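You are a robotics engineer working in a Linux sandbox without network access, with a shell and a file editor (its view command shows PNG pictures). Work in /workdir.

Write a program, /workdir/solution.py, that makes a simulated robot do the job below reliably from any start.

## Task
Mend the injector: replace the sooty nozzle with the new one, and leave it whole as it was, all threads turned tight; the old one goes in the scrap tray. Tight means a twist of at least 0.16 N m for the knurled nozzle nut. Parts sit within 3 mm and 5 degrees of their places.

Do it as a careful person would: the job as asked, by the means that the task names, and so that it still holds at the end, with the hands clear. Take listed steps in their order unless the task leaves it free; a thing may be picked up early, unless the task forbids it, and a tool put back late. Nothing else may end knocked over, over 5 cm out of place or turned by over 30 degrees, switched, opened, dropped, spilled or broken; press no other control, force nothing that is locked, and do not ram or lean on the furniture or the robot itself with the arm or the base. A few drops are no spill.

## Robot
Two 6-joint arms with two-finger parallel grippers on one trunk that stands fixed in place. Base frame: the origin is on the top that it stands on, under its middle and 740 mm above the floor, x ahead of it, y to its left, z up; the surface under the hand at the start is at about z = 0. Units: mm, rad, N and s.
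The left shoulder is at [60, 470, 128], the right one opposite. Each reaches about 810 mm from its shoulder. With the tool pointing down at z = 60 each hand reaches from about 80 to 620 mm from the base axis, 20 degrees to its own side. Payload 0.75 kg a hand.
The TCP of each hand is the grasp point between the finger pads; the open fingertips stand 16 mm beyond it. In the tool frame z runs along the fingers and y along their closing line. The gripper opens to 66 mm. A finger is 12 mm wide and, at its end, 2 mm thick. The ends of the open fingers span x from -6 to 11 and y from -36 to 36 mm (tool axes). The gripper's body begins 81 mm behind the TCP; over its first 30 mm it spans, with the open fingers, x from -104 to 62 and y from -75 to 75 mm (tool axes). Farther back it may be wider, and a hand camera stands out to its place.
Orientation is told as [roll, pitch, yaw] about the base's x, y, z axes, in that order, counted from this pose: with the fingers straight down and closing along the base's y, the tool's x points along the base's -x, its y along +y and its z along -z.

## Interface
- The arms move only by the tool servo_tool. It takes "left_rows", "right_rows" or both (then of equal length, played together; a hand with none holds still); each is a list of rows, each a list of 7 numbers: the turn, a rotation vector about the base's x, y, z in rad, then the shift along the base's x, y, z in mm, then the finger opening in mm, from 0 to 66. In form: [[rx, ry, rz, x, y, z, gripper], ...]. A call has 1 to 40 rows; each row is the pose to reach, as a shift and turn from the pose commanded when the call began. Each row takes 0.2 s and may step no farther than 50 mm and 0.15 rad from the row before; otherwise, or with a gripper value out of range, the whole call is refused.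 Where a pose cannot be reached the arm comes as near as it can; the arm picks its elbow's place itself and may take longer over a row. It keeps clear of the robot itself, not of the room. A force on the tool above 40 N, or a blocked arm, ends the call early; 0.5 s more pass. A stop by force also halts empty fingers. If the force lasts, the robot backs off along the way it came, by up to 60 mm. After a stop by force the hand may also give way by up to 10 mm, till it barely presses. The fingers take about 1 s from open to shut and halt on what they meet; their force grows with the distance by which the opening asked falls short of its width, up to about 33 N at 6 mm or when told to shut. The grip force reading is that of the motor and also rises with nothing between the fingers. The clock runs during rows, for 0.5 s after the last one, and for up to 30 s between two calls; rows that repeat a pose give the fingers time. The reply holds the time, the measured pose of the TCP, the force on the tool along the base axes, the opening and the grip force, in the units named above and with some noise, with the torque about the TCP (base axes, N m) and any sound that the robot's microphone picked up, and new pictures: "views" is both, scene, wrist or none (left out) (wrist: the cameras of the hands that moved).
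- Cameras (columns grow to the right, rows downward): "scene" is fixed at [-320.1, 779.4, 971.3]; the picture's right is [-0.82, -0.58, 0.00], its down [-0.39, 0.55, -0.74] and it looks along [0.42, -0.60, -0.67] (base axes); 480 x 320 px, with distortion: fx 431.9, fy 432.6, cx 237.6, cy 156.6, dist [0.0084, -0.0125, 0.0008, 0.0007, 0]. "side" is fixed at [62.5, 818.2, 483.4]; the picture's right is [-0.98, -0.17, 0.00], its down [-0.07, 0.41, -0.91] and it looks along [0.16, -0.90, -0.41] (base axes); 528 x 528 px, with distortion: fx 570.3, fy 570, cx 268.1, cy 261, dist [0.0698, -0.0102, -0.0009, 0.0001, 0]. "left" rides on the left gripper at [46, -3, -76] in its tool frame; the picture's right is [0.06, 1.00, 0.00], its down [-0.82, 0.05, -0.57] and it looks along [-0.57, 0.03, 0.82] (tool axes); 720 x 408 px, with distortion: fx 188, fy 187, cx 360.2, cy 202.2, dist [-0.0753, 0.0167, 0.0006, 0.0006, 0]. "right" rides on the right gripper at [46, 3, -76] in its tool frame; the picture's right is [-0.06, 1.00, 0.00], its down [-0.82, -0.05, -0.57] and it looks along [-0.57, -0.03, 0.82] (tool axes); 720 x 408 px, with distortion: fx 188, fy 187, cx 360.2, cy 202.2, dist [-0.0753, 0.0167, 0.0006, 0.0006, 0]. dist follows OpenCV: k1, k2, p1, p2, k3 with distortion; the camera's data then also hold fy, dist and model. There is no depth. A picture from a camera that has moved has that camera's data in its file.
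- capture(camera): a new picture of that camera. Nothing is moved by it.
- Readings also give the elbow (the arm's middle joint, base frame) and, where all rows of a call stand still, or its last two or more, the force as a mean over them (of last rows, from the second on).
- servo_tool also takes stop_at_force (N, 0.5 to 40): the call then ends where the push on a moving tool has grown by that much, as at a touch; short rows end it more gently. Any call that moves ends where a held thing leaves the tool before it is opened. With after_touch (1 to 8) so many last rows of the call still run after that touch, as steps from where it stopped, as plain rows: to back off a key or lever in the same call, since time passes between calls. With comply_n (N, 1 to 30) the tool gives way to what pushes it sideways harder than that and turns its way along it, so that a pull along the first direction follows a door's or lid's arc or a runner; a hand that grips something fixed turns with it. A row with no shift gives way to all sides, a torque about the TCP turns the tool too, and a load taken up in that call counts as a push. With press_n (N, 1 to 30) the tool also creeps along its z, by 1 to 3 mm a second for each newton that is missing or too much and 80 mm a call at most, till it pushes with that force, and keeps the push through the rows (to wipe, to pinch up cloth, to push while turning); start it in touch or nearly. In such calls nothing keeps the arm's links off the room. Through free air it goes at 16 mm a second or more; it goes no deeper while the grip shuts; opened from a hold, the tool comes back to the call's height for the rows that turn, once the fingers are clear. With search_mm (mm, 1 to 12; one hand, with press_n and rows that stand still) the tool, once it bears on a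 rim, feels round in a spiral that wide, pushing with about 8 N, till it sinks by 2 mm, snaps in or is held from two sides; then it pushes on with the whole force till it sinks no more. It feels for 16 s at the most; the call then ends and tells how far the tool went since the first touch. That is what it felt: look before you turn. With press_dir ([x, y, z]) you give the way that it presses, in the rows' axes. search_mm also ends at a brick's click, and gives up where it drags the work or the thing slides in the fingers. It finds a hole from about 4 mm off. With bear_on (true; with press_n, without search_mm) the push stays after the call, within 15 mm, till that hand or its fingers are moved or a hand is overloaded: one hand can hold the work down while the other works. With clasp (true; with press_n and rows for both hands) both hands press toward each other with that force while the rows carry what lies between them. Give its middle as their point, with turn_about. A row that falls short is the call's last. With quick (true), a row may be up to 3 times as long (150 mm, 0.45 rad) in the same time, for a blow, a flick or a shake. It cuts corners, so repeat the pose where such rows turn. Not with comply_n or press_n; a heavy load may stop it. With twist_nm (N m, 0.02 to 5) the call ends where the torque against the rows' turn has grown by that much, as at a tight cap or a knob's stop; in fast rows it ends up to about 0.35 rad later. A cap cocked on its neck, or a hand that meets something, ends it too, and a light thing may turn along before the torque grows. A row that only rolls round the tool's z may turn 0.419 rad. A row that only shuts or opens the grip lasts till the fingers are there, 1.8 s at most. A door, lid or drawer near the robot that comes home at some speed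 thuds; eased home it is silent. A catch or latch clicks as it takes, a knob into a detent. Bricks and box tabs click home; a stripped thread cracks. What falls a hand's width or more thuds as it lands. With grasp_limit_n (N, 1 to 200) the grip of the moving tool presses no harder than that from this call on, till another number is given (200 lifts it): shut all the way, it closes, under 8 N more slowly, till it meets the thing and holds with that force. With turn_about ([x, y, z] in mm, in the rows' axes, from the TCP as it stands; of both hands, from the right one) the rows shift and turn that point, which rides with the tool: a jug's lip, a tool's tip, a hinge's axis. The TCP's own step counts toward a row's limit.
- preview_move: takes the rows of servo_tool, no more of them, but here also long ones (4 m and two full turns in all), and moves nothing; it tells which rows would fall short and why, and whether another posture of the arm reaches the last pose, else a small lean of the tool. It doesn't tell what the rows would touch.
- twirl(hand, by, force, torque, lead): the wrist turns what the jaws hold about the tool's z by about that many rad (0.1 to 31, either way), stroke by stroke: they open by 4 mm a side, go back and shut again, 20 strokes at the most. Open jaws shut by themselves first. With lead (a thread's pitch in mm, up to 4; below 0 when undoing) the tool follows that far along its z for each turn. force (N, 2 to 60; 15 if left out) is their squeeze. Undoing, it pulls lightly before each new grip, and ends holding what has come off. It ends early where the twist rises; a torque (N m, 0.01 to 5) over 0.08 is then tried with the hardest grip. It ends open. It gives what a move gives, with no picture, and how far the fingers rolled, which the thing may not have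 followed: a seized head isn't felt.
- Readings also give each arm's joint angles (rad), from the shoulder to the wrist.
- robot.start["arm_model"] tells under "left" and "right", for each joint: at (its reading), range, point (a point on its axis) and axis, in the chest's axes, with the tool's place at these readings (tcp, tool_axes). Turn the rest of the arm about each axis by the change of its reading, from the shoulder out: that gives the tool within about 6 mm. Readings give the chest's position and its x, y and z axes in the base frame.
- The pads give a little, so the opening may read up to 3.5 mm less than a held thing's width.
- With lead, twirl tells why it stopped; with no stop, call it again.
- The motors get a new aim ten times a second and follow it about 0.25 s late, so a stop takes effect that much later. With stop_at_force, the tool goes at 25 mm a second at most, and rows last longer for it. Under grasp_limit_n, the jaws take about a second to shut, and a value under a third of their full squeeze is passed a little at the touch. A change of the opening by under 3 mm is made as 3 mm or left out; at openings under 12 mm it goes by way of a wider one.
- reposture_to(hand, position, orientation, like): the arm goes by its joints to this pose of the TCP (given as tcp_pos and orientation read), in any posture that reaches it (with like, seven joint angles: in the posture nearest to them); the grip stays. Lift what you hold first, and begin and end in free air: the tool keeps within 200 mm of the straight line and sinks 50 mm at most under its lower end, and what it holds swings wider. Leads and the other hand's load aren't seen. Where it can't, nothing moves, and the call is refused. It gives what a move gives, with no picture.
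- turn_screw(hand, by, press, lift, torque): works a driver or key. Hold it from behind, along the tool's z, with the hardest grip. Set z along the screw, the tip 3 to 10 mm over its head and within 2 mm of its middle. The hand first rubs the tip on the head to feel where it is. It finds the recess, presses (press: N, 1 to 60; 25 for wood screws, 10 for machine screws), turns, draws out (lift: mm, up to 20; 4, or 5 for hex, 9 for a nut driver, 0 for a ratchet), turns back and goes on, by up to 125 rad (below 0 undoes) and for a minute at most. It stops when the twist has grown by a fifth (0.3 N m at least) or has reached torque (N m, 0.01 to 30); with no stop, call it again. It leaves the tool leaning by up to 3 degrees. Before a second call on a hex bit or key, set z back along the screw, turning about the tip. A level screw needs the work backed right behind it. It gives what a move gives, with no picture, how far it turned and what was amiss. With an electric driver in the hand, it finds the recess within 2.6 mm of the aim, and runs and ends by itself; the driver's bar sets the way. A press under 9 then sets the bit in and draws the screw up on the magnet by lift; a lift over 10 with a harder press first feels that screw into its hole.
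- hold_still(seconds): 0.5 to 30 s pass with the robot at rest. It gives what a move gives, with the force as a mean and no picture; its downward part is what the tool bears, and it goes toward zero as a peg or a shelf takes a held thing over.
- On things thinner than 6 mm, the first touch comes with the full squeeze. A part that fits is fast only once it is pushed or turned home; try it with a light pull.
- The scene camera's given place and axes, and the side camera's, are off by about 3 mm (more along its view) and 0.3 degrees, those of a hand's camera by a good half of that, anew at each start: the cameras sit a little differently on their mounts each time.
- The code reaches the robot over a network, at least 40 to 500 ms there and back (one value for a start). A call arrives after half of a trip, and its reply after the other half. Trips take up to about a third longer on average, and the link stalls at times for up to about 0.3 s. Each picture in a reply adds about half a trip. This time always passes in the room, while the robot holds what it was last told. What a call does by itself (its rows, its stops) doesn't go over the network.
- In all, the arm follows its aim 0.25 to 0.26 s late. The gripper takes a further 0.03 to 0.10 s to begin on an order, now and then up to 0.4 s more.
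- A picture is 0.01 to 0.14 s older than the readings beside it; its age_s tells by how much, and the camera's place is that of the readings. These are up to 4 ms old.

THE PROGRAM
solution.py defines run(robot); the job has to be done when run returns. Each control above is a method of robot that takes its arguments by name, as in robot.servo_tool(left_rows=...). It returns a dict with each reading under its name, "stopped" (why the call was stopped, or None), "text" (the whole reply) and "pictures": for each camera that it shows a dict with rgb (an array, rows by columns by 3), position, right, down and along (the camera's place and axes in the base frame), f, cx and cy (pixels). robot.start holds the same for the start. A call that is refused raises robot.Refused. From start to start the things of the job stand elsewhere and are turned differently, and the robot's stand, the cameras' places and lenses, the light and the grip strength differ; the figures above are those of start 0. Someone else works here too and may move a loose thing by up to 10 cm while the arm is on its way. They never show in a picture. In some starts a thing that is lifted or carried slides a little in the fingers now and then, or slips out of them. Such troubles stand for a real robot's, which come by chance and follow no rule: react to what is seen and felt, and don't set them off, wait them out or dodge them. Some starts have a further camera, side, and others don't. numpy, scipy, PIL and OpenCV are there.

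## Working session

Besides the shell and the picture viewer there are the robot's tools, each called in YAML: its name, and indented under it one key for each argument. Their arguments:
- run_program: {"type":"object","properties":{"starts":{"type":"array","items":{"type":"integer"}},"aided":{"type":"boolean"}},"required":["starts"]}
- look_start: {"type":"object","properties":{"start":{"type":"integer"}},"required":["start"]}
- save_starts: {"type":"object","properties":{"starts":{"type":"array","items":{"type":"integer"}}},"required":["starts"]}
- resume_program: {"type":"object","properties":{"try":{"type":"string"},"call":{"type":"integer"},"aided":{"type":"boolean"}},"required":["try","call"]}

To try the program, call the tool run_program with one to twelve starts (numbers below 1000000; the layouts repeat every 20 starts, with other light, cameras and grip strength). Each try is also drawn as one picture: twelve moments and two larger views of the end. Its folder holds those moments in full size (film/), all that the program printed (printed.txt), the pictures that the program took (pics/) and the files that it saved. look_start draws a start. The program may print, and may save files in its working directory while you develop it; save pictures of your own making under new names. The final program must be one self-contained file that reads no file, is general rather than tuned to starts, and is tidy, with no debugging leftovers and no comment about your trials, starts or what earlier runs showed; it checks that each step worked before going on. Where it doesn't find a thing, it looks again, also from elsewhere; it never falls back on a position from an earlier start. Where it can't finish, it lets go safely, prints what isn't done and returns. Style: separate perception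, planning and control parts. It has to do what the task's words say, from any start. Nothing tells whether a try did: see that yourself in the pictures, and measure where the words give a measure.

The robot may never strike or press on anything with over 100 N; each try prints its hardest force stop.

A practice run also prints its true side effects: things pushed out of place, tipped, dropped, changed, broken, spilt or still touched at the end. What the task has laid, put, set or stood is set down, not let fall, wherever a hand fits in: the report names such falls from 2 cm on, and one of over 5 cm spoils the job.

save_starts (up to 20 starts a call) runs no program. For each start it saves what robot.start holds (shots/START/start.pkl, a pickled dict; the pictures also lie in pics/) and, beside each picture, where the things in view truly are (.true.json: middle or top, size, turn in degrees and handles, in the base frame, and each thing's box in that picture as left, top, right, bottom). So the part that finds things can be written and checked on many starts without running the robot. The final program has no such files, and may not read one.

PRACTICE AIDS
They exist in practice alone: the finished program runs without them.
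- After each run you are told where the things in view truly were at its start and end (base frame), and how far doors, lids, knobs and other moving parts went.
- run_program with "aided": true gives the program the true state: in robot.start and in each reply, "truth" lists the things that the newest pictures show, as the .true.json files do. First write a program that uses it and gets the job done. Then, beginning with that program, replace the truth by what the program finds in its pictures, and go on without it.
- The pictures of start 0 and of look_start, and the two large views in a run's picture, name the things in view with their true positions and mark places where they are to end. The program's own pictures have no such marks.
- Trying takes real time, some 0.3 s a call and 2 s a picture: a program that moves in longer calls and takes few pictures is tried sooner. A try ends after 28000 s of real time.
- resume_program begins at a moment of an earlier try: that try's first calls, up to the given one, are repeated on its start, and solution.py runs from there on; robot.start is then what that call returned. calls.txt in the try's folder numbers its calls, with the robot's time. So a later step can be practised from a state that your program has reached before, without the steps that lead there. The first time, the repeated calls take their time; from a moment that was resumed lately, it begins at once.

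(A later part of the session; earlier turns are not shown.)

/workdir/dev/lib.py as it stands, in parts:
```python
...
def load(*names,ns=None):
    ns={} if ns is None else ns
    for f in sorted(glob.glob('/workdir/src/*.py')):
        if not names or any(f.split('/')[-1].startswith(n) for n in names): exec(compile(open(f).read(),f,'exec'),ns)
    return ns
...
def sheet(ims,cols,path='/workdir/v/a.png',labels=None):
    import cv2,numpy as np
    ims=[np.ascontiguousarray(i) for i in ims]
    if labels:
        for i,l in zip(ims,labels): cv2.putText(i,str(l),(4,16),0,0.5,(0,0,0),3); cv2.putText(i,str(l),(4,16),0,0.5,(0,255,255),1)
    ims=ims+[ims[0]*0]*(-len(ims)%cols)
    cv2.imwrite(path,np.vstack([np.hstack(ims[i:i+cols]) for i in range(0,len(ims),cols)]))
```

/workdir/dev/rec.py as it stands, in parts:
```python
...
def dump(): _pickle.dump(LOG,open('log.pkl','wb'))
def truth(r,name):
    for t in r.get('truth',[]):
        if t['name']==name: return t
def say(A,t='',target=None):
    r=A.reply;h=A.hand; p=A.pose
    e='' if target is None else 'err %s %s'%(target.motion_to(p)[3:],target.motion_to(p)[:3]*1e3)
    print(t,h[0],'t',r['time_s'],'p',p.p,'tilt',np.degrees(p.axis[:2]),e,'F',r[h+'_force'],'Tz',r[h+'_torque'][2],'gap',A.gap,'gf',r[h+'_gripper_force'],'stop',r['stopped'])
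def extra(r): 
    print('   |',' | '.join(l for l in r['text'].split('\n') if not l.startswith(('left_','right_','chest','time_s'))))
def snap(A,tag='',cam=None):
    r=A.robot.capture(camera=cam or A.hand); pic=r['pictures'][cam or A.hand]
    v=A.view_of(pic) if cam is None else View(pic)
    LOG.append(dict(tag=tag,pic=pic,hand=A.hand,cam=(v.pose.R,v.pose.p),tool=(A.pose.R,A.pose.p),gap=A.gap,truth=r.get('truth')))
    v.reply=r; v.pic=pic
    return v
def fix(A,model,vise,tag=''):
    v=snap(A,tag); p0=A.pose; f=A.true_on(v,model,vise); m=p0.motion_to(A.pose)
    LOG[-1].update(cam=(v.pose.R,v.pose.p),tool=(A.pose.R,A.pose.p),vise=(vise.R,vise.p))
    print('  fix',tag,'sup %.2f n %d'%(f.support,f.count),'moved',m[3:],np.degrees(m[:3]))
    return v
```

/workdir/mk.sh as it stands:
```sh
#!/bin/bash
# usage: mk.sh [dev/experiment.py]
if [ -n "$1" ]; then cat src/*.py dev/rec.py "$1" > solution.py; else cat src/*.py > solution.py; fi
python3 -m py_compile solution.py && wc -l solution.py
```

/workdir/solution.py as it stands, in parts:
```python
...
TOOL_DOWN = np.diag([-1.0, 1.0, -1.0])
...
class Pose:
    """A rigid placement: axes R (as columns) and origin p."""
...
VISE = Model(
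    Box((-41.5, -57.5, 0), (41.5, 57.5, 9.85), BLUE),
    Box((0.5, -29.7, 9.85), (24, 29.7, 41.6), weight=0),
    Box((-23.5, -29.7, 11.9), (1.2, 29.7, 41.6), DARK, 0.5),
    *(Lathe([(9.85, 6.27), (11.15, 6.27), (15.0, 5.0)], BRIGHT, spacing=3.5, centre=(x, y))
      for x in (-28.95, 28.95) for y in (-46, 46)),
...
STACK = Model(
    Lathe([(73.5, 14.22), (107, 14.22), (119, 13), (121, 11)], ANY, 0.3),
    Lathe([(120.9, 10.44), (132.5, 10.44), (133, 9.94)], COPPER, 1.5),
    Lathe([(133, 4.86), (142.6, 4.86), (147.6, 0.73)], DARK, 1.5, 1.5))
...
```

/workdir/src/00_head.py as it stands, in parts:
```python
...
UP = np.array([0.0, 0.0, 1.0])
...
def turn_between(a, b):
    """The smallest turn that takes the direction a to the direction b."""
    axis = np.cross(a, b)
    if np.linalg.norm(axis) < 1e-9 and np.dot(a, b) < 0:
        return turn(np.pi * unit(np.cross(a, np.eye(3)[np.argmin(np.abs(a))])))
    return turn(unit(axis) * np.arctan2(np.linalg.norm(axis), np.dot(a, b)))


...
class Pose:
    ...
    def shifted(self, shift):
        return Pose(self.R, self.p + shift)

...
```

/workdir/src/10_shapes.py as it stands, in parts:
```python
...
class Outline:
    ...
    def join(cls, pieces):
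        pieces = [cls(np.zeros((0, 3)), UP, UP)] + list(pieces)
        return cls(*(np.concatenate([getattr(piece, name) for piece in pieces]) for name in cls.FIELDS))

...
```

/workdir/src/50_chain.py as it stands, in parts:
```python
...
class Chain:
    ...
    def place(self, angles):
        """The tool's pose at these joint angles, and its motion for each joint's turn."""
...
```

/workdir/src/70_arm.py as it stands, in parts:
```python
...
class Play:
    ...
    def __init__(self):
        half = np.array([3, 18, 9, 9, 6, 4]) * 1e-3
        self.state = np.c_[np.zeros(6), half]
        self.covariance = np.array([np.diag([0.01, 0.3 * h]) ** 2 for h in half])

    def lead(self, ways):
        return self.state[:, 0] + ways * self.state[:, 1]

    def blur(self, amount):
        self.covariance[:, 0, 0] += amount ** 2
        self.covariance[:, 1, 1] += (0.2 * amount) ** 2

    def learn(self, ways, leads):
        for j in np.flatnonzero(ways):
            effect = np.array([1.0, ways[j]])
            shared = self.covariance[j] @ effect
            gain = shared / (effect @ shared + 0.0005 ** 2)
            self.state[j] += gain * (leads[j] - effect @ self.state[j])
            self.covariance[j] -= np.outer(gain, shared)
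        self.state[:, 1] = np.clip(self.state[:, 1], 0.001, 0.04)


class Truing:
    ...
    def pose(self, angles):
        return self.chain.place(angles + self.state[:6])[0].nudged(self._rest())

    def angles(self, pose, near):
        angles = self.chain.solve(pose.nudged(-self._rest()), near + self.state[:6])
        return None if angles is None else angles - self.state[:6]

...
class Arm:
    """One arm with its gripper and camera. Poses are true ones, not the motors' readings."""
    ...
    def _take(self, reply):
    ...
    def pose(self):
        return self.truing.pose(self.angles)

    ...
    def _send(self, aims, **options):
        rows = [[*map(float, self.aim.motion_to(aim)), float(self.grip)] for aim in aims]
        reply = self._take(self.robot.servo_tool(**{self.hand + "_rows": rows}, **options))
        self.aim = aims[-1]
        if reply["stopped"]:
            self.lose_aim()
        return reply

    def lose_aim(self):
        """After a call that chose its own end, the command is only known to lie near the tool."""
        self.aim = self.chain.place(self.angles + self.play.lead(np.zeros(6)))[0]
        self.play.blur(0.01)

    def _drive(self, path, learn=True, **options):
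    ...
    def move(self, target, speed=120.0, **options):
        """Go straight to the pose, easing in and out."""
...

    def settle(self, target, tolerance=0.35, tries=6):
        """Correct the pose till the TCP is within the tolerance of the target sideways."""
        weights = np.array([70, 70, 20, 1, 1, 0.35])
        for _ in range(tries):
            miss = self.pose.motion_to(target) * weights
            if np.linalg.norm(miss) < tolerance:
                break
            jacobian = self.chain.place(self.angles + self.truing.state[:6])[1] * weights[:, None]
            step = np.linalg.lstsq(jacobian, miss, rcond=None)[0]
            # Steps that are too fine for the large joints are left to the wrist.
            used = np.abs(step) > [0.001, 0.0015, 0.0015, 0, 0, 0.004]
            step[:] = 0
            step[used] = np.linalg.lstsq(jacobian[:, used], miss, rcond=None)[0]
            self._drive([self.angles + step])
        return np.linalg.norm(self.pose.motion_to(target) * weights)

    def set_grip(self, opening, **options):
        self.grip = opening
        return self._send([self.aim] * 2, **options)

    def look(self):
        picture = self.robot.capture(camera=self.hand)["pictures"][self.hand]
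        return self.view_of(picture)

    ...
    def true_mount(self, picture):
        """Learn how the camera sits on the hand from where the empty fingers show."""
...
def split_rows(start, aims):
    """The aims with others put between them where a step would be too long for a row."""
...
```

```bash
cd /workdir
python3 - <<'EOF'
s=open('src/70_arm.py').read()
s=s.replace("half = np.array([3, 18, 9, 9, 6, 4]) * 1e-3","half = np.array([2.5, 17, 6, 4, 3.5, 3]) * 1e-3")
s=s.replace("0.0005 ** 2)","0.003 ** 2)").replace("(0.2 * amount) ** 2","(0.1 * amount) ** 2")
s=s.replace("np.diag([0.01, 0.3 * h])","np.diag([0.01, 0.2 * h])")
s=s.replace("used = np.abs(step) > [0.001, 0.0015, 0.0015, 0, 0, 0.004]","used = np.abs(step) > [0.0012, 0.004, 0.004, 0.004, 0, 0.01]")
s=s.replace("weights = np.array([70, 70, 20, 1, 1, 0.35])","weights = np.array([40, 40, 10, 1, 1, 0.35])").replace("tolerance=0.35, tries=6","tolerance=0.7, tries=8")
open('src/70_arm.py','w').write(s)
EOF
cat > dev/e6.py <<'EOF'
def run(robot):
    try: go(robot)
    finally: dump()
def parts(r):
    print('   truth',[(t['name'].split()[-1][:6]+t['name'][0],t['centre'],t['yaw'],t['tilt']) for t in r.get('truth',[]) if t['name'].split()[-1] in ('nozzle','sleeve','nut','spacer','disc','plate','pin') or 'spac' in t['name']])
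def go(robot):
    c=np.array(truth(robot.start,'sooty nozzle')['centre']); vise=Pose(None,(c[0],c[1],0))
    hand='left' if c[1]>0 else 'right'; sg=1 if hand=='left' else -1
    A=Arm(robot,hand); B=Arm(robot,'right' if hand=='left' else 'left')
    B.move(Pose(TOOL_DOWN,(250,-sg*380,320)),200)
    A.true_mount(robot.start['pictures'][hand])
    M=VISE+STACK
    at=lambda z,dx=0,dy=0:Pose(TOOL_DOWN,(c[0]+dx,c[1]+dy,z))
    def to(t,speed=100,tag=''):
        A.move(t,speed); t0=A.reply['time_s']; A.settle(t); say(A,tag+' n=%d'%round((A.reply['time_s']-t0)/1.05),t)
    A.move(at(205,-20,sg*30)); v=fix(A,M,vise); A.true_mount(v.pic)
    A.move(at(175)); fix(A,M,vise)
    A.grip=40; to(at(139),60,'sleeve'); fix(A,M,vise); 
    A.set_grip(0,grasp_limit_n=15); say(A,'gripped'); parts(snap(A,'sleeve gripped').reply)
    A.move(at(150),20); say(A,'lift',at(150)); parts(snap(A,'sleeve lift').reply)
    A.move(at(175),30); say(A,'lift',at(175)); parts(snap(A,'sleeve up').reply)
    s1=(-60,sg*130); s2=(10,sg*130)
    A.move(at(175,*s1)); A.move(at(50,*s1)); parts(fix(A,VISE,vise,'sleeve low').reply)
    to(at(25,*s1),40,'down')
    for z in (21,19,17,15):
        A.move(at(z,*s1),20); say(A,'down',at(z,*s1))
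    parts(snap(A,'sleeve down').reply)
    A.set_grip(40); A.move(at(60,*s1),60); parts(snap(A,'sleeve left').reply); A.move(at(175,*s1))
    A.grip=50; A.move(at(175)); fix(A,VISE,vise,'no sleeve')
    to(at(140),60); fix(A,VISE,vise,'no sleeve'); to(at(108),40,'nut'); fix(A,VISE,vise,'at nut')
    A.set_grip(0,grasp_limit_n=200); say(A,'gripped'); parts(snap(A,'nut gripped').reply)
    for i in range(5):
        r=A._take(robot.twirl(hand=hand,by=-6.3,force=30,lead=-1.5)); A.lose_aim(); say(A,'twirl'); extra(r); print(r[hand+'_joint angles'],[k for k in r if not k.startswith(('left','right','chest'))]); parts(snap(A,'twirl').reply)
        if A.gap<30: break
EOF
./mk.sh dev/e6.py
```

```text
858 solution.py
```

run_program:
  starts: [0]
  aided: true

```text
start 0: the program ran to its end; ended at 112 s after 57 calls; force stops 6, the hardest at 45 N; side effects: ij nut is still touched; picture: runs/008_start0/film.png
truly, at the start (base frame, mm): new nozzle middle [330.0, -35.0, 27.0], turned -24.0 degrees; copper sealing sleeve middle [275.0, 50.0, 127.0], turned -90.0 degrees; knurled nozzle nut middle [275.0, 50.0, 97.0], turned -90.0 degrees; sooty nozzle middle [275.0, 50.0, 121.0], turned -90.0 degrees; scrap top [203.0, 234.0, 4.0], turned -89.0 degrees; scrap tray middle [203.0, 234.0, 13.0], turned -89.0 degrees; leaflet middle [566.0, -75.0, 133.0], turned -100.0 degrees; pump vane middle [290.0, 593.0, 16.0], turned -90.0 degrees; drive gear middle [370.0, 614.0, 29.0], turned -90.0 degrees
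truly, at the end (base frame, mm): new nozzle middle [330.0, -35.0, 27.0], turned -24.0 degrees; copper sealing sleeve middle [216.0, 179.0, 10.0], turned -102.0 degrees; knurled nozzle nut middle [275.0, 50.0, 98.0], turned -38.0 degrees; sooty nozzle middle [275.0, 50.0, 121.0], turned -90.0 degrees; scrap top [208.0, 231.0, 4.0], turned -92.0 degrees; scrap tray middle [208.0, 231.0, 13.0], turned -92.0 degrees; leaflet middle [566.0, -75.0, 133.0], turned -100.0 degrees
stop); the commanded pose is now the measured one
down l t 42.4 p [216.81 174.52  35.89] tilt [ 1.22 -2.48] err [ 1.81 -5.48 18.89] [-43.19 -21.36  -3.43] F [0.0, 0.1, 5.5] Tz 0.01 gap 20.0 gf 16.2 stop stopped in row 9 (left hand): the force on the tool passed its limit at 41 N (the readings are from after the stop); the commanded pose is now the measured one
down l t 44.6 p [217.19 174.21  35.85] tilt [ 1.27 -2.76] err [ 2.19 -5.79 20.85] [-48.22 -22.32  -3.61] F [0.6, 0.0, 6.0] Tz 0.01 gap 20.0 gf 16.0 stop stopped in row 8 (left hand): the force on the tool passed its limit at 45 N (the readings are from after the stop); the commanded pose is now the measured one
   truth [('nozzlen', [330.0, -35.0, 27.0], -24.0, 0), ('sleevec', [217.0, 175.0, 25.0], -91.0, 3), ('nutk', [275.0, 50.0, 97.0], -90.0, 0), ('nozzles', [275.0, 50.0, 121.0], -90.0, 0)]
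   truth [('nozzlen', [330.0, -35.0, 27.0], -24.0, 0), ('sleevec', [216.0, 179.0, 10.0], -102.0, 0), ('nutk', [275.0, 50.0, 97.0], -90.0, 0), ('nozzles', [275.0, 50.0, 121.0], -90.0, 0)]
  fix no sleeve sup 0.83 n 178 moved [-0.26 -0.07 -0.18] [-0.08 -0.11 -0.07]
 n=8 l t 63.5 p [275.4   50.57 142.59] tilt [ 0.11 -0.11] err [0.4  0.57 2.59] [-1.97 -1.86 -7.51] F [-1.9, 3.4, -4.8] Tz 0.0 gap 50.2 gf 0.1 stop None
  fix no sleeve sup 0.83 n 184 moved [-0.48  0.11  0.03] [ 0.   -0.05  0.01]
nut n=4 l t 70.5 p [275.16  49.85 106.95] tilt [-0.21  0.18] err [ 0.16 -0.15 -1.05] [ 3.09  3.72 -2.81] F [0.0, -0.2, -6.6] Tz -0.04 gap 50.2 gf 0.0 stop None
  fix at nut sup 0.82 n 157 moved [-0.68 -0.13  0.13] [ 0.02 -0.09 -0.03]
gripped l t 72.3 p [274.39  49.53 108.29] tilt [-0.13  0.14]  F [5.5, -8.5, 0.4] Tz -0.03 gap 28.1 gf 33.1 stop None
   truth [('nozzlen', [330.0, -35.0, 27.0], -24.0, 0), ('sleevec', [216.0, 179.0, 10.0], -102.0, 0), ('nutk', [275.0, 50.0, 97.0], -90.0, 0), ('nozzles', [275.0, 50.0, 121.0], -90.0, 0)]
twirl l t 112.1 p [274.82  49.71  96.57] tilt [ 0.12 -1.12]  F [-1.1, -0.6, -0.7] Tz -0.07 gap 28.1 gf 33.2 stop the arm has no room for the strokes
   | stops so far: 6, the hardest at 45 N | fingers rolled: -1.152 | strokes: 5 | stopped: the arm has no room for the strokes
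[1.105, 0.421, 0.0, 1.431, 0.014, 1.237, 2.901] ['stopped', 'text', 'time_s', 'stops so far', 'fingers rolled', 'strokes', 'truth', 'pictures']
   truth [('nozzlen', [330.0, -35.0, 27.0], -24.0, 0), ('sleevec', [216.0, 179.0, 10.0], -102.0, 0), ('nutk', [275.0, 50.0, 98.0], -38.0, 0), ('nozzles', [275.0, 50.0, 121.0], -90.0, 0)]
```

```bash
cd /workdir && cat runs/008_start0/printed.txt | cut -c1-330
```

```text
  fix  sup 0.82 n 228 moved [4.   5.82 3.53] [ 2.07  0.57 -0.54]
  fix  sup 0.76 n 247 moved [-0.42  0.81 -0.58] [-0.35  0.09 -0.11]
sleeve n=1 l t 12.3 p [274.89  49.93 139.28] tilt [-0.05  0.14] err [-0.11 -0.07  0.28] [2.45 0.83 1.8 ] F [0.5, -1.1, 4.3] Tz -0.01 gap 40.0 gf 0.1 stop None
  fix  sup 0.77 n 234 moved [-0.16 -0.03 -0.36] [ 0.06  0.09 -0.01]
gripped l t 14.8 p [274.94  49.89 138.01] tilt [-0.13  0.2 ]  F [-0.3, -0.1, 4.9] Tz 0.0 gap 20.3 gf 12.4 stop None
   truth [('nozzlen', [330.0, -35.0, 27.0], -24.0, 0), ('sleevec', [275.0, 50.0, 127.0], -90.0, 1), ('nutk', [275.0, 50.0, 97.0], -90.0, 0), ('nozzles', [275.0, 50.0, 121.0], -90.0, 0)]
lift l t 17.0 p [275.71  49.56 145.53] tilt [-0.13  0.2 ] err [ 0.71 -0.44 -4.47] [3.48 2.2  1.87] F [0.1, -1.6, -6.5] Tz 0.01 gap 20.0 gf 16.0 stop None
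   truth [('nozzlen', [330.0, -35.0, 27.0], -24.0, 0), ('sleevec', [276.0, 50.0, 135.0], -90.0, 1), ('nutk', [275.0, 50.0, 97.0], -90.0, 0), ('nozzles', [275.0, 50.0, 121.0], -90.0, 1)]
lift l t 19.7 p [275.11  49.04 174.59] tilt [-0.1  0.1] err [ 0.11 -0.96 -0.41] [1.68 1.75 2.52] F [1.0, -1.1, -7.5] Tz -0.05 gap 20.0 gf 16.2 stop None
   truth [('nozzlen', [330.0, -35.0, 27.0], -24.0, 0), ('sleevec', [276.0, 49.0, 164.0], -90.0, 0), ('nutk', [275.0, 50.0, 97.0], -90.0, 0), ('nozzles', [275.0, 50.0, 121.0], -90.0, 0)]
  fix sleeve low sup 0.92 n 26 moved [0. 0. 0.] [0. 0. 0.]
   truth [('nozzlen', [330.0, -35.0, 27.0], -24.0, 0), ('sleevec', [213.0, 184.0, 37.0], -90.0, 1), ('nutk', [275.0, 50.0, 97.0], -90.0, 0), ('nozzles', [275.0, 50.0, 121.0], -90.0, 0)]
down n=8 l t 36.2 p [215.85 175.11  35.07] tilt [ 0.43 -1.85] err [ 0.85 -4.89 10.07] [-32.38  -7.41   8.01] F [2.9, -3.8, 38.3] Tz -0.01 gap 20.3 gf 16.4 stop None
down l t 37.7 p [216.47 175.03  35.97] tilt [ 0.6  -1.85] err [ 1.47 -4.97 14.97] [-32.3  -10.42   6.  ] F [1.1, -0.6, 6.7] Tz -0.02 gap 20.0 gf 15.5 stop stopped in row 5 (left hand): the force on the tool passed its limit at 41 N (the readings are from after the stop); the commanded pose is now the measured one
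down l t 40.0 p [216.69 174.62  36.01] tilt [ 0.99 -2.31] err [ 1.69 -5.38 17.01] [-40.26 -17.32  -1.29] F [0.4, 1.8, 5.6] Tz 0.03 gap 20.0 gf 16.1 stop stopped in row 8 (left hand): the force on the tool passed its limit at 45 N (the readings are from after the stop); the commanded pose is now the measured one
down l t 42.4 p [216.81 174.52  35.89] tilt [ 1.22 -2.48] err [ 1.81 -5.48 18.89] [-43.19 -21.36  -3.43] F [0.0, 0.1, 5.5] Tz 0.01 gap 20.0 gf 16.2 stop stopped in row 9 (left hand): the force on the tool passed its limit at 41 N (the readings are from after the stop); the commanded pose is now the measured one
down l t 44.6 p [217.19 174.21  35.85] tilt [ 1.27 -2.76] err [ 2.19 -5.79 20.85] [-48.22 -22.32  -3.61] F [0.6, 0.0, 6.0] Tz 0.01 gap 20.0 gf 16.0 stop stopped in row 8 (left hand): the force on the tool passed its limit at 45 N (the readings are from after the stop); the commanded pose is now the measured one
   truth [('nozzlen', [330.0, -35.0, 27.0], -24.0, 0), ('sleevec', [217.0, 175.0, 25.0], -91.0, 3), ('nutk', [275.0, 50.0, 97.0], -90.0, 0), ('nozzles', [275.0, 50.0, 121.0], -90.0, 0)]
   truth [('nozzlen', [330.0, -35.0, 27.0], -24.0, 0), ('sleevec', [216.0, 179.0, 10.0], -102.0, 0), ('nutk', [275.0, 50.0, 97.0], -90.0, 0), ('nozzles', [275.0, 50.0, 121.0], -90.0, 0)]
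  fix no sleeve sup 0.83 n 178 moved [-0.26 -0.07 -0.18] [-0.08 -0.11 -0.07]
 n=8 l t 63.5 p [275.4   50.57 142.59] tilt [ 0.11 -0.11] err [0.4  0.57 2.59] [-1.97 -1.86 -7.51] F [-1.9, 3.4, -4.8] Tz 0.0 gap 50.2 gf 0.1 stop None
  fix no sleeve sup 0.83 n 184 moved [-0.48  0.11  0.03] [ 0.   -0.05  0.01]
nut n=4 l t 70.5 p [275.16  49.85 106.95] tilt [-0.21  0.18] err [ 0.16 -0.15 -1.05] [ 3.09  3.72 -2.81] F [0.0, -0.2, -6.6] Tz -0.04 gap 50.2 gf 0.0 stop None
  fix at nut sup 0.82 n 157 moved [-0.68 -0.13  0.13] [ 0.02 -0.09 -0.03]
gripped l t 72.3 p [274.39  49.53 108.29] tilt [-0.13  0.14]  F [5.5, -8.5, 0.4] Tz -0.03 gap 28.1 gf 33.1 stop None
   truth [('nozzlen', [330.0, -35.0, 27.0], -24.0, 0), ('sleevec', [216.0, 179.0, 10.0], -102.0, 0), ('nutk', [275.0, 50.0, 97.0], -90.0, 0), ('nozzles', [275.0, 50.0, 121.0], -90.0, 0)]
twirl l t 112.1 p [274.82  49.71  96.57] tilt [ 0.12 -1.12]  F [-1.1, -0.6, -0.7] Tz -0.07 gap 28.1 gf 33.2 stop the arm has no room for the strokes
   | stops so far: 6, the hardest at 45 N | fingers rolled: -1.152 | strokes: 5 | stopped: the arm has no room for the strokes
[1.105, 0.421, 0.0, 1.431, 0.014, 1.237, 2.901] ['stopped', 'text', 'time_s', 'stops so far', 'fingers rolled', 'strokes', 'truth', 'pictures']
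   truth [('nozzlen', [330.0, -35.0, 27.0], -24.0, 0), ('sleevec', [216.0, 179.0, 10.0], -102.0, 0), ('nutk', [275.0, 50.0, 98.0], -38.0, 0), ('nozzles', [275.0, 50.0, 121.0], -90.0, 0)]
```

```bash
cd /workdir && cat > dev/look.py <<'EOF'
import sys,pickle,cv2,numpy as np; sys.path.insert(0,'/workdir/dev')
from lib import sheet
# usage: look.py run idx,idx,... [half-size] [cols] [cx cy]
L=pickle.load(open(f'/workdir/runs/{sys.argv[1]}/log.pkl','rb'))
if len(sys.argv)<3:
    print([(i,e['tag']) for i,e in enumerate(L)]); sys.exit()
h=int(sys.argv[3]) if len(sys.argv)>3 else 70; cols=int(sys.argv[4]) if len(sys.argv)>4 else 3
cx,cy=(int(sys.argv[5]),int(sys.argv[6])) if len(sys.argv)>6 else (360,160)
ims=[];lab=[]; S=1500//cols
for i in sys.argv[2].split(','):
    e=L[int(i)]; im=e['pic']['rgb'][...,::-1]
    if h: im=cv2.resize(cv2.getRectSubPix(np.ascontiguousarray(im),(2*h,2*h),(cx,cy)),(S,S),interpolation=cv2.INTER_CUBIC)
    ims.append(im[::-1,::-1]); lab.append(f"{i} {e['tag']}")
sheet(ims,cols,labels=lab)
EOF
python3 dev/look.py 008_start0; python3 dev/look.py 008_start0 2,3,5,9,10,11,12,13 65 4
```

```text
[(0, ''), (1, ''), (2, ''), (3, 'sleeve gripped'), (4, 'sleeve lift'), (5, 'sleeve up'), (6, 'sleeve low'), (7, 'sleeve down'), (8, 'sleeve left'), (9, 'no sleeve'), (10, 'no sleeve'), (11, 'at nut'), (12, 'nut gripped'), (13, 'twirl')]
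```

View /workdir/v/a.png

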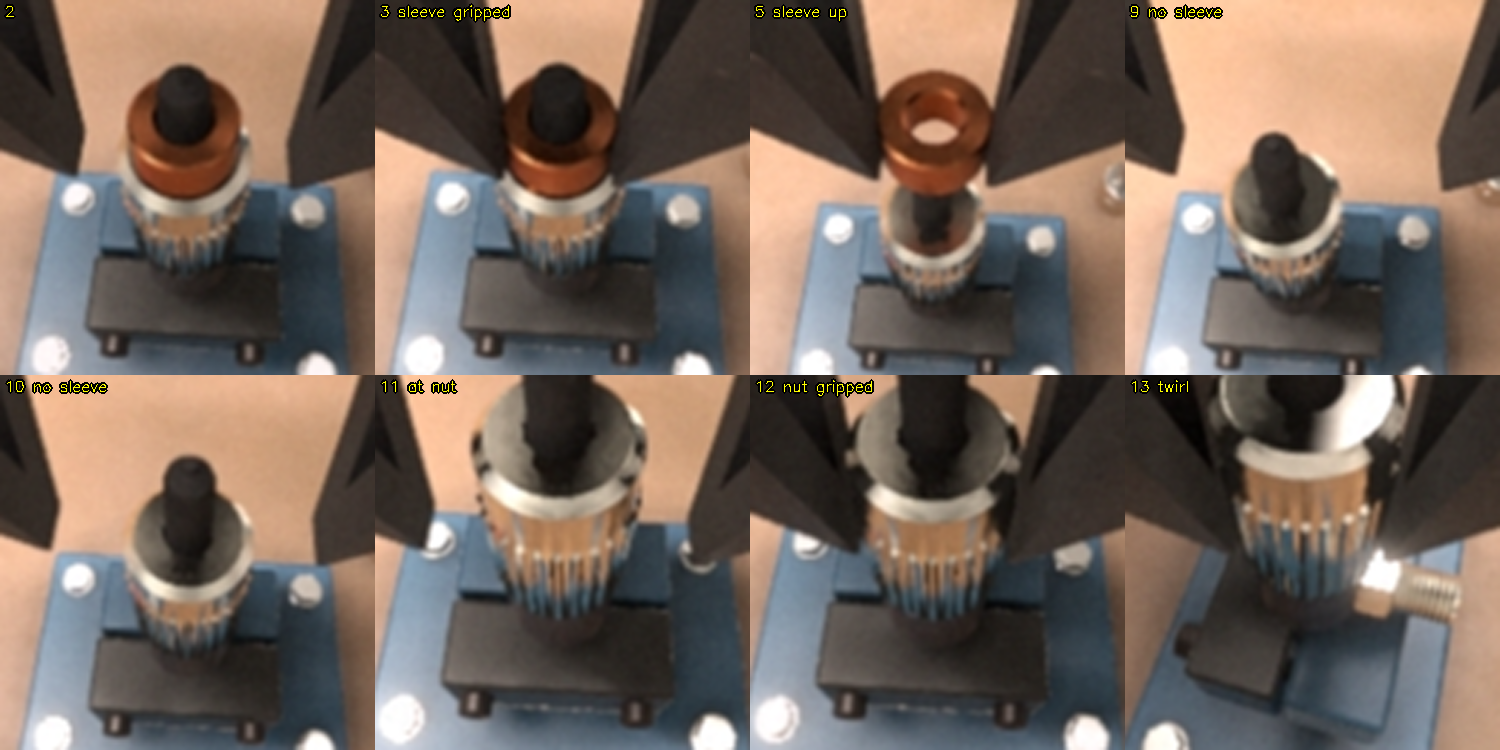

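```bash
cd /workdir
python3 - <<'EOF'
s=open('src/70_arm.py').read()
s=s.replace('''        self.aim = self.chain.place(self.angles + self.play.lead(np.zeros(6)))[0]
        self.play.blur(0.01)
''','''        self.aim = self.reading
''').replace("After a call that chose its own end, the command is only known to lie near the tool.","A call that is stopped leaves the measured pose as the commanded one.")
s=s.replace('''    def set_grip(''','''    def sink(self, target, step=3.0):
        """Go down to the pose step by step, and tell whether something stopped the hand before."""
        stalls = 0
        while self.pose.p[2] > target.p[2] + 1 and stalls < 2:
            height = self.pose.p[2]
            drop = min(step, height - target.p[2] + 1)
            self.move(Pose(target.R, [*target.p[:2], height - drop]), learn=False)
            stalls = stalls + 1 if height - self.pose.p[2] < 0.3 * drop else 0
        return stalls == 2

    def roll(self, angle, rise=0.0, rate=0.4, **options):
        """Turn the wrist by the angle, anticlockwise from above, with the other joints at ease."""
        raised = self.truing.angles(self.pose.shifted(UP * rise), self.angles)
        start = self.angles + self.play.lead(np.zeros(6))
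        change = raised - self.angles + np.eye(6)[5] * angle
        count = int(abs(angle) / rate) + 1
        aims = [self.chain.place(start + change * k / count)[0] for k in range(count + 1)]
        return self._send(split_rows(self.aim, aims[:1]) + aims[1:] + aims[-1:], **options)

    def set_grip(''')
open('src/70_arm.py','w').write(s)
EOF
cat >> dev/rec.py <<'EOF'
def parts(r):
    print('   truth',' '.join('%s %s y%d t%d;'%(t['name'][:6],[int(v) for v in t['centre']],t['yaw'],t['tilt']) for t in r.get('truth',[]) if 'centre' in t and t['centre'][1]<400 and t['name'] not in ('leaflet','scrap tray')))
EOF
cat > dev/e6.py <<'EOF'
def run(robot):
    try: go(robot)
    finally: dump()
def go(robot):
    c=np.array(truth(robot.start,'sooty nozzle')['centre']); vise=Pose(None,(c[0],c[1],0))
    hand='left' if c[1]>0 else 'right'; sg=1 if hand=='left' else -1
    A=Arm(robot,hand); B=Arm(robot,'right' if hand=='left' else 'left')
    B.move(Pose(TOOL_DOWN,(250,-sg*380,320)),200)
    A.true_mount(robot.start['pictures'][hand])
    M=VISE+STACK
    at=lambda z,dx=0,dy=0,R=TOOL_DOWN:Pose(R,(c[0]+dx,c[1]+dy,z))
    def to(t,speed=100,tag=''):
        A.move(t,speed); t0=A.reply['time_s']; A.settle(t); say(A,tag+' n=%d'%round((A.reply['time_s']-t0)/1.05),t)
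    A.move(at(205,-20,sg*30)); v=fix(A,M,vise); A.true_mount(v.pic)
    A.move(at(175)); fix(A,M,vise)
    A.grip=40; to(at(139),60,'sleeve'); fix(A,M,vise); 
    A.set_grip(0,grasp_limit_n=15); say(A,'gripped')
    A.move(at(175),30); say(A,'lift',at(175)); parts(snap(A,'sleeve up').reply)
    s1=(-110,sg*60); s2=(-110,0)
    A.move(at(175,*s1)); A.move(at(30,*s1)); parts(fix(A,VISE,vise,'sleeve low').reply)
    print(A.sink(at(8,*s1))); say(A,'down'); parts(snap(A,'sleeve down').reply)
    A.set_grip(40); A.move(at(60,*s1),60); parts(snap(A,'sleeve left').reply); A.move(at(175,*s1))
    A.grip=50; A.move(at(175)); fix(A,VISE,vise,'no sleeve')
    to(at(108),40,'nut'); fix(A,VISE,vise,'at nut'); A.set_grip(40)
    z=108
    for i in range(8):
        try: A.roll(-2.3-A.angles[5])
        except robot.Refused as e: print(e); A.roll(-2.3-A.angles[5],rate=0.14)
        say(A,'back',at(z,R=A.pose.R)); R=turn_between(A.pose.axis,-UP)@A.pose.R; fix(A,VISE,vise,'back'); A.settle(at(z,R=R)); say(A,'settled',at(z,R=R))
        A.set_grip(0,grasp_limit_n=200); say(A,'gripped'); z0=A.pose.p[2]
        for k in range(2):
            try: A.roll(2.3,0.6)
            except robot.Refused as e: print(e); A.roll(2.3,0.6,rate=0.14)
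            say(A,'turned %.2f'%A.angles[5]); parts(snap(A,'turned').reply)
        z1=A.pose.p[2]; A.move(A.pose.shifted(UP*4),learn=False); say(A,'pulled'); z2=A.pose.p[2]
        if z2-z1>2.5: break
        A.move(A.pose.shifted(UP*-0.5),learn=False)
        A.set_grip(40); z+=1
    for z in np.arange(A.pose.p[2]+5,190,8):
        t=at(z,R=turn_between(A.pose.axis,-UP)@A.pose.R); A.move(t,20,learn=False); say(A,'lift',t); parts(snap(A,'lift').reply)
EOF
./mk.sh dev/e6.py
```

```text
884 solution.py
```

run_program:
  starts: [0]
  aided: true

```text
start 0: the program ran to its end; ended at 177 s after 134 calls; force stops 0; side effects: ij nut is still touched; picture: runs/009_start0/film.png
truly, at the start (base frame, mm): new nozzle middle [330.0, -35.0, 27.0], turned -24.0 degrees; copper sealing sleeve middle [275.0, 50.0, 127.0], turned -90.0 degrees; knurled nozzle nut middle [275.0, 50.0, 97.0], turned -90.0 degrees; sooty nozzle middle [275.0, 50.0, 121.0], turned -90.0 degrees; scrap top [203.0, 234.0, 4.0], turned -89.0 degrees; scrap tray middle [203.0, 234.0, 13.0], turned -89.0 degrees; leaflet middle [566.0, -75.0, 133.0], turned -100.0 degrees; pump vane middle [290.0, 593.0, 16.0], turned -90.0 degrees; drive gear middle [370.0, 614.0, 29.0], turned -90.0 degrees
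truly, at the end (base frame, mm): nozzle spacer middle [275.0, 50.0, 90.0], turned -89.0 degrees; new nozzle middle [330.0, -35.0, 27.0], turned -24.0 degrees; copper sealing sleeve middle [350.0, 72.0, 6.0], turned -43.0 degrees; knurled nozzle nut middle [276.0, 47.0, 174.0], turned 57.0 degrees; sooty nozzle middle [275.0, 49.0, 121.0], turned -90.0 degrees; scrap top [203.0, 234.0, 4.0], turned -89.0 degrees; scrap tray middle [203.0, 234.0, 13.0], turned -89.0 degrees; leaflet middle [566.0, -75.0, 133.0], turned -100.0 degrees
;
lift l t 160.2 p [274.75  50.55 125.15] tilt [ 1.14 -0.87] err [-0.25  0.55 -5.04] [-15.25 -19.81   0.87] F [-5.8, 9.3, -5.2] Tz -0.01 gap 28.1 gf 33.2 stop None
   truth new no [330, -35, 27] y-24 t0; copper [350, 72, 6] y-43 t180; knurle [275, 50, 115] y56 t2; sooty  [275, 50, 121] y-90 t0;
lift l t 162.5 p [274.81  49.63 133.09] tilt [ 0.91 -0.66] err [-0.19 -0.37 -5.09] [-11.56 -15.9    0.92] F [-5.9, 10.6, -5.5] Tz 0.0 gap 28.1 gf 32.8 stop None
   truth new no [330, -35, 27] y-24 t0; copper [350, 72, 6] y-43 t180; knurle [275, 49, 123] y56 t1; sooty  [275, 50, 121] y-90 t0;
lift l t 164.9 p [274.89  49.19 139.12] tilt [ 0.98 -0.5 ] err [-0.11 -0.81 -7.07] [ -8.68 -17.12   2.07] F [-3.8, 8.6, -6.3] Tz -0.01 gap 28.1 gf 32.8 stop None
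   truth new no [330, -35, 27] y-24 t0; copper [350, 72, 6] y-43 t180; knurle [275, 49, 129] y56 t1; sooty  [275, 49, 121] y-90 t0;
lift l t 167.2 p [275.16  49.34 144.64] tilt [ 0.87 -0.46] err [ 0.16 -0.66 -9.55] [ -7.97 -15.21  -0.01] F [-4.0, 6.7, -5.7] Tz 0.04 gap 28.1 gf 32.9 stop None
   truth nozzle [275, 50, 90] y-89 t0; new no [330, -35, 27] y-24 t0; copper [350, 72, 6] y-43 t180; knurle [275, 49, 134] y56 t1; sooty  [275, 49, 121] y-90 t0;
lift l t 169.7 p [275.03  48.82 152.37] tilt [ 0.81 -0.3 ] err [ 0.03 -1.18 -9.82] [ -5.34 -14.16   2.03] F [-3.6, 6.8, -6.1] Tz 0.0 gap 28.1 gf 33.0 stop None
   truth nozzle [275, 50, 90] y-89 t0; new no [330, -35, 27] y-24 t0; copper [350, 72, 6] y-43 t180; knurle [275, 48, 142] y56 t1; sooty  [275, 49, 121] y-90 t0;
lift l t 172.2 p [275.56  48.45 171.26] tilt [ 1.38 -1.38] err [ 0.56 -1.55  1.07] [-24.09 -24.14   0.75] F [-0.8, 1.1, -7.7] Tz 0.01 gap 28.1 gf 33.1 stop None
   truth nozzle [275, 50, 90] y-89 t0; new no [330, -35, 27] y-24 t0; copper [350, 72, 6] y-43 t180; knurle [276, 48, 161] y57 t2; sooty  [275, 49, 121] y-90 t0;
lift l t 174.1 p [274.83  48.61 175.91] tilt [ 1.01 -1.06] err [-0.17 -1.39 -2.28] [-18.44 -17.72  -0.25] F [-6.0, 13.4, -5.1] Tz 0.03 gap 28.1 gf 33.0 stop None
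   truth nozzle [275, 50, 90] y-89 t0; new no [330, -35, 27] y-24 t0; copper [350, 72, 6] y-43 t180; knurle [275, 48, 166] y57 t2; sooty  [275, 49, 121] y-90 t0;
lift l t 176.2 p [275.29  47.5  184.69] tilt [ 1.18 -1.12] err [ 0.29 -2.5  -1.49] [-19.5  -20.56   0.22] F [-7.0, 14.3, -6.7] Tz -0.01 gap 28.1 gf 33.6 stop None
   truth nozzle [275, 50, 90] y-89 t0; new no [330, -35, 27] y-24 t0; copper [350, 72, 6] y-43 t180; knurle [276, 47, 174] y57 t2; sooty  [275, 49, 121] y-90 t0;
```

```bash
cd /workdir && cat runs/009_start0/printed.txt | cut -c1-230 | head -70
```

```text
  fix  sup 0.84 n 226 moved [4.39 6.32 3.19] [ 1.82  0.73 -0.61]
  fix  sup 0.75 n 247 moved [-0.74  0.19 -0.34] [-0.15 -0.04 -0.08]
sleeve n=1 l t 12.2 p [274.62  49.93 138.72] tilt [0.08 0.08] err [-0.38 -0.07 -0.28] [ 1.44 -1.4  -5.38] F [-0.2, -0.1, 2.2] Tz 0.02 gap 40.0 gf 0.1 stop None
  fix  sup 0.77 n 239 moved [-0.16 -0.02 -0.42] [ 0.09  0.02 -0.05]
gripped l t 14.9 p [272.36  50.   137.25] tilt [-0.51  0.39]  F [-4.7, 5.1, 0.6] Tz -0.03 gap 20.0 gf 12.4 stop None
lift l t 18.4 p [278.03  50.72 173.21] tilt [0.07 0.45] err [ 3.03  0.72 -1.79] [ 7.84 -1.18 -0.37] F [0.7, -2.3, 1.6] Tz -0.02 gap 0.0 gf 0.1 stop stopped in row 10 (left hand): the held thing left the tool; the commanded pose is
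   truth new no [330, -35, 27] y-24 t0; copper [350, 72, 6] y-43 t180; knurle [275, 50, 97] y-90 t0; sooty  [275, 50, 121] y-90 t0;
  fix sleeve low sup 0.00 n 0 moved [0. 0. 0.] [0. 0. 0.]
   truth new no [330, -35, 27] y-24 t0; copper [350, 72, 6] y-43 t180; knurle [275, 50, 97] y-90 t0; sooty  [275, 50, 121] y-90 t0;
True
down l t 34.0 p [164.17 110.59  15.62] tilt [ 0.02 -0.19]  F [-6.7, 14.8, 9.2] Tz 0.05 gap 0.6 gf 2.4 stop None
   truth new no [330, -35, 27] y-24 t0; copper [350, 72, 6] y-43 t180; knurle [275, 50, 97] y-90 t0; sooty  [275, 50, 121] y-90 t0;
   truth new no [330, -35, 27] y-24 t0; copper [350, 72, 6] y-43 t180; knurle [275, 50, 97] y-90 t0; sooty  [275, 50, 121] y-90 t0;
  fix no sleeve sup 0.86 n 179 moved [-0.34 -0.12  0.05] [-0.04 -0.09  0.05]
nut n=8 l t 55.1 p [275.41  50.41 106.13] tilt [0.   0.11] err [ 0.41  0.41 -1.87] [ 2.   -0.03  3.9 ] F [6.6, -12.9, -0.7] Tz 0.02 gap 49.9 gf 0.1 stop None
  fix at nut sup 0.83 n 160 moved [-0.81 -0.12  0.09] [ 0.03 -0.15 -0.07]
back l t 60.6 p [274.33  52.4  114.47] tilt [-0.5   1.63] err [-0.67  2.4   6.47] [0. 0. 0.] F [-6.3, 12.4, -2.4] Tz 0.05 gap 38.9 gf 0.1 stop None
  fix back sup 0.83 n 153 moved [ 0.18 -0.08 -0.05] [ 0.18  0.13 -0.1 ]
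settled l t 69.5 p [274.6   50.03 106.52] tilt [-0.22  0.14] err [-0.4   0.03 -1.48] [ 2.38  3.85 -2.15] F [5.7, -14.6, 0.4] Tz 0.01 gap 38.9 gf 0.1 stop None
gripped l t 70.8 p [274.49  50.02 106.61] tilt [-0.25  0.02]  F [6.2, -13.7, 0.3] Tz 0.02 gap 27.8 gf 33.1 stop None
turned -0.01 l t 73.1 p [275.43  49.69 106.88] tilt [-0.67 -1.75]  F [7.1, -12.1, 5.0] Tz -0.06 gap 27.8 gf 32.9 stop None
   truth new no [330, -35, 27] y-24 t0; copper [350, 72, 6] y-43 t180; knurle [275, 50, 98] y41 t0; sooty  [275, 50, 121] y-90 t0;
turned 2.31 l t 75.6 p [274.99  50.85 106.94] tilt [ 0.63 -2.7 ]  F [-4.3, 9.5, -4.9] Tz -0.04 gap 27.8 gf 33.0 stop None
   truth new no [330, -35, 27] y-24 t0; copper [350, 72, 6] y-43 t180; knurle [275, 50, 98] y173 t0; sooty  [275, 50, 121] y-90 t0;
pulled l t 76.9 p [274.9   50.74 107.01] tilt [ 0.83 -2.88]  F [10.0, -17.2, 0.1] Tz -0.03 gap 27.8 gf 32.5 stop None
back l t 82.8 p [274.79  52.89 110.45] tilt [ 1.49 -4.36] err [-0.21  2.89  1.45] [0. 0. 0.] F [-2.7, 6.6, -3.6] Tz 0.04 gap 40.0 gf 0.0 stop None
  fix back sup 0.80 n 137 moved [0.07 0.17 0.06] [0.05 0.21 0.01]
settled l t 87.5 p [274.9   50.09 107.58] tilt [-0.05 -0.1 ] err [-0.1   0.09 -1.42] [-1.66  0.82 -1.58] F [-0.5, 0.8, 3.7] Tz -0.03 gap 40.0 gf 0.1 stop None
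gripped l t 89.0 p [275.11  50.08 105.97] tilt [ 0.07 -0.12]  F [1.5, -5.8, 9.3] Tz 0.01 gap 28.1 gf 32.8 stop None
turned 0.00 l t 91.2 p [275.3   50.32 106.27] tilt [-0.41 -1.84]  F [3.8, -8.2, 6.5] Tz -0.09 gap 28.1 gf 33.1 stop None
   truth new no [330, -35, 27] y-24 t0; copper [350, 72, 6] y-43 t180; knurle [275, 50, 99] y-54 t0; sooty  [275, 50, 121] y-90 t0;
turned 2.31 l t 93.7 p [274.87  50.78 106.3 ] tilt [ 1.01 -2.98]  F [-5.9, 11.0, -10.8] Tz -0.02 gap 28.1 gf 33.5 stop None
   truth new no [330, -35, 27] y-24 t0; copper [350, 72, 6] y-43 t180; knurle [275, 50, 100] y79 t0; sooty  [275, 50, 121] y-90 t0;
pulled l t 95.0 p [274.68  50.76 106.45] tilt [ 1.32 -3.38]  F [8.8, -16.9, -5.1] Tz -0.1 gap 28.1 gf 32.8 stop None
back l t 101.1 p [275.96  51.19 110.59] tilt [ 2.24 -5.54] err [0.96 1.19 0.59] [0. 0. 0.] F [-2.3, 5.1, -2.4] Tz 0.06 gap 40.3 gf 0.1 stop None
  fix back sup 0.81 n 132 moved [ 0.13 -0.17 -0.06] [ 0.01  0.11 -0.08]
settled l t 102.6 p [274.72  50.49 110.59] tilt [0.4 0. ] err [-0.28  0.49  0.59] [ 0.07 -6.92 -2.13] F [-6.4, 13.3, -2.1] Tz -0.01 gap 40.3 gf 0.1 stop None
gripped l t 103.9 p [274.72  50.01 111.01] tilt [0.33 0.2 ]  F [-6.0, 13.8, 0.4] Tz -0.04 gap 28.1 gf 32.4 stop None
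turned -0.01 l t 106.2 p [275.45  50.02 111.39] tilt [-0.36 -1.65]  F [4.4, -7.4, 5.4] Tz -0.03 gap 28.1 gf 33.6 stop None
   truth new no [330, -35, 27] y-24 t0; copper [350, 72, 6] y-43 t180; knurle [275, 50, 100] y-149 t0; sooty  [275, 50, 121] y-90 t0;
turned 2.30 l t 108.7 p [275.1   50.98 111.14] tilt [ 0.82 -2.64]  F [-4.7, 9.0, -5.1] Tz -0.08 gap 28.1 gf 33.5 stop None
   truth new no [330, -35, 27] y-24 t0; copper [350, 72, 6] y-43 t180; knurle [275, 50, 101] y-15 t0; sooty  [275, 50, 121] y-90 t0;
pulled l t 110.1 p [275.02  50.98 111.22] tilt [ 1.06 -2.76]  F [8.1, -12.9, -0.7] Tz -0.06 gap 28.1 gf 32.8 stop None
back l t 115.9 p [276.68  50.91 116.34] tilt [ 1.92 -5.2 ] err [1.68 0.91 5.34] [0. 0. 0.] F [-4.8, 11.2, -2.4] Tz 0.05 gap 40.3 gf 0.0 stop None
  fix back sup 0.82 n 135 moved [ 0.21 -0.04  0.01] [ 0.05  0.09 -0.03]
settled l t 118.3 p [275.41  50.07 111.47] tilt [0.04 0.27] err [0.41 0.07 0.47] [ 4.68 -0.79  8.03] F [-3.9, 10.1, -1.6] Tz 0.01 gap 40.3 gf 0.0 stop None
gripped l t 119.8 p [274.91  49.88 111.7 ] tilt [-0.08  0.47]  F [-6.8, 14.1, 0.6] Tz 0.05 gap 28.1 gf 32.5 stop None
turned 0.01 l t 122.3 p [275.71  49.72 112.22] tilt [-0.53 -1.41]  F [4.2, -8.9, 7.6] Tz -0.04 gap 28.1 gf 33.2 stop None
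   truth new no [330, -35, 27] y-24 t0; copper [350, 72, 6] y-43 t180; knurle [275, 50, 101] y117 t0; sooty  [275, 50, 121] y-90 t0;
turned 2.31 l t 124.8 p [275.16  50.98 112.09] tilt [ 0.57 -2.25]  F [-2.0, 3.6, -0.7] Tz -0.03 gap 28.1 gf 33.1 stop None
   truth new no [330, -35, 27] y-24 t0; copper [350, 72, 6] y-43 t180; knurle [275, 50, 102] y-110 t0; sooty  [275, 50, 121] y-90 t0;
pulled l t 126.2 p [274.97  50.97 112.24] tilt [ 0.85 -2.65]  F [7.9, -15.3, -1.8] Tz -0.01 gap 28.1 gf 33.0 stop None
back l t 132.0 p [276.17  50.5  115.69] tilt [ 1.84 -4.78] err [1.17 0.5  3.69] [0. 0. 0.] F [-2.8, 4.5, -0.6] Tz 0.04 gap 40.3 gf 0.0 stop None
  fix back sup 0.81 n 134 moved [0.29 0.04 0.  ] [ 0.05  0.1  -0.03]
settled l t 133.5 p [275.06  50.34 113.07] tilt [0.1  0.24] err [0.06 0.34 1.07] [ 4.24 -1.69  0.57] F [-5.7, 12.6, -2.8] Tz -0.02 gap 40.3 gf 0.1 stop None
gripped l t 134.9 p [274.96  50.04 113.08] tilt [0.13 0.35]  F [-3.1, 9.6, 1.1] Tz -0.03 gap 28.1 gf 33.6 stop None
turned -0.02 l t 137.2 p [275.57  49.63 113.53] tilt [-0.66 -1.48]  F [4.3, -7.6, 5.1] Tz -0.07 gap 28.1 gf 32.8 stop None
   truth new no [330, -35, 27] y-24 t0; copper [350, 72, 6] y-43 t180; knurle [275, 50, 102] y21 t0; sooty  [275, 50, 121] y-90 t0;
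turned 2.29 l t 139.7 p [275.42  51.07 113.35] tilt [ 0.62 -2.72]  F [-6.2, 13.5, -9.5] Tz -0.02 gap 28.1 gf 32.9 stop None
   truth new no [330, -35, 27] y-24 t0; copper [350, 72, 6] y-43 t180; knurle [275, 50, 103] y152 t0; sooty  [275, 50, 121] y-90 t0;
pulled l t 141.0 p [275.23  51.05 113.5 ] tilt [ 0.82 -3.08]  F [8.3, -15.4, -3.6] Tz -0.08 gap 28.1 gf 32.5 stop None
back l t 146.8 p [275.56  51.67 117.01] tilt [ 2.18 -5.4 ] err [0.56 1.67 4.01] [0. 0. 0.] F [-4.3, 9.0, -3.3] Tz 0.05 gap 40.3 gf 0.0 stop None
  fix back sup 0.81 n 137 moved [ 0.27  0.02 -0.05] [0.08 0.14 0.03]
settled l t 148.3 p [274.7   49.61 113.3 ] tilt [-0.17 -0.03] err [-0.3  -0.39  0.3 ] [-0.48  3.01  0.1 ] F [-5.8, 13.0, -2.9] Tz 0.0 gap 40.3 gf 0.1 stop None
gripped l t 149.7 p [274.7   50.01 113.11] tilt [-0.14  0.08]  F [-4.7, 10.7, 0.4] Tz -0.03 gap 27.8 gf 33.1 stop None
turned -0.01 l t 151.9 p [275.66  49.28 113.8 ] tilt [-0.22 -2.46]  F [6.7, -11.4, 6.3] Tz -0.1 gap 28.1 gf 32.7 stop None
   truth new no [330, -35, 27] y-24 t0; copper [350, 72, 6] y-43 t180; knurle [275, 50, 103] y-76 t1; sooty  [275, 50, 121] y-90 t0;
turned 2.30 l t 154.4 p [275.72  52.93 114.46] tilt [ 1.15 -3.3 ]  F [-3.8, 11.5, -3.0] Tz -0.03 gap 28.1 gf 32.5 stop None
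   truth new no [330, -35, 27] y-24 t0; copper [350, 72, 6] y-43 t180; knurle [275, 52, 104] y56 t5; sooty  [276, 53, 122] y-90 t5;
pulled l t 155.9 p [275.44  52.92 117.19] tilt [ 1.64 -3.92]  F [6.1, -11.7, -2.7] Tz 0.01 gap 28.1 gf 32.6 stop None
```

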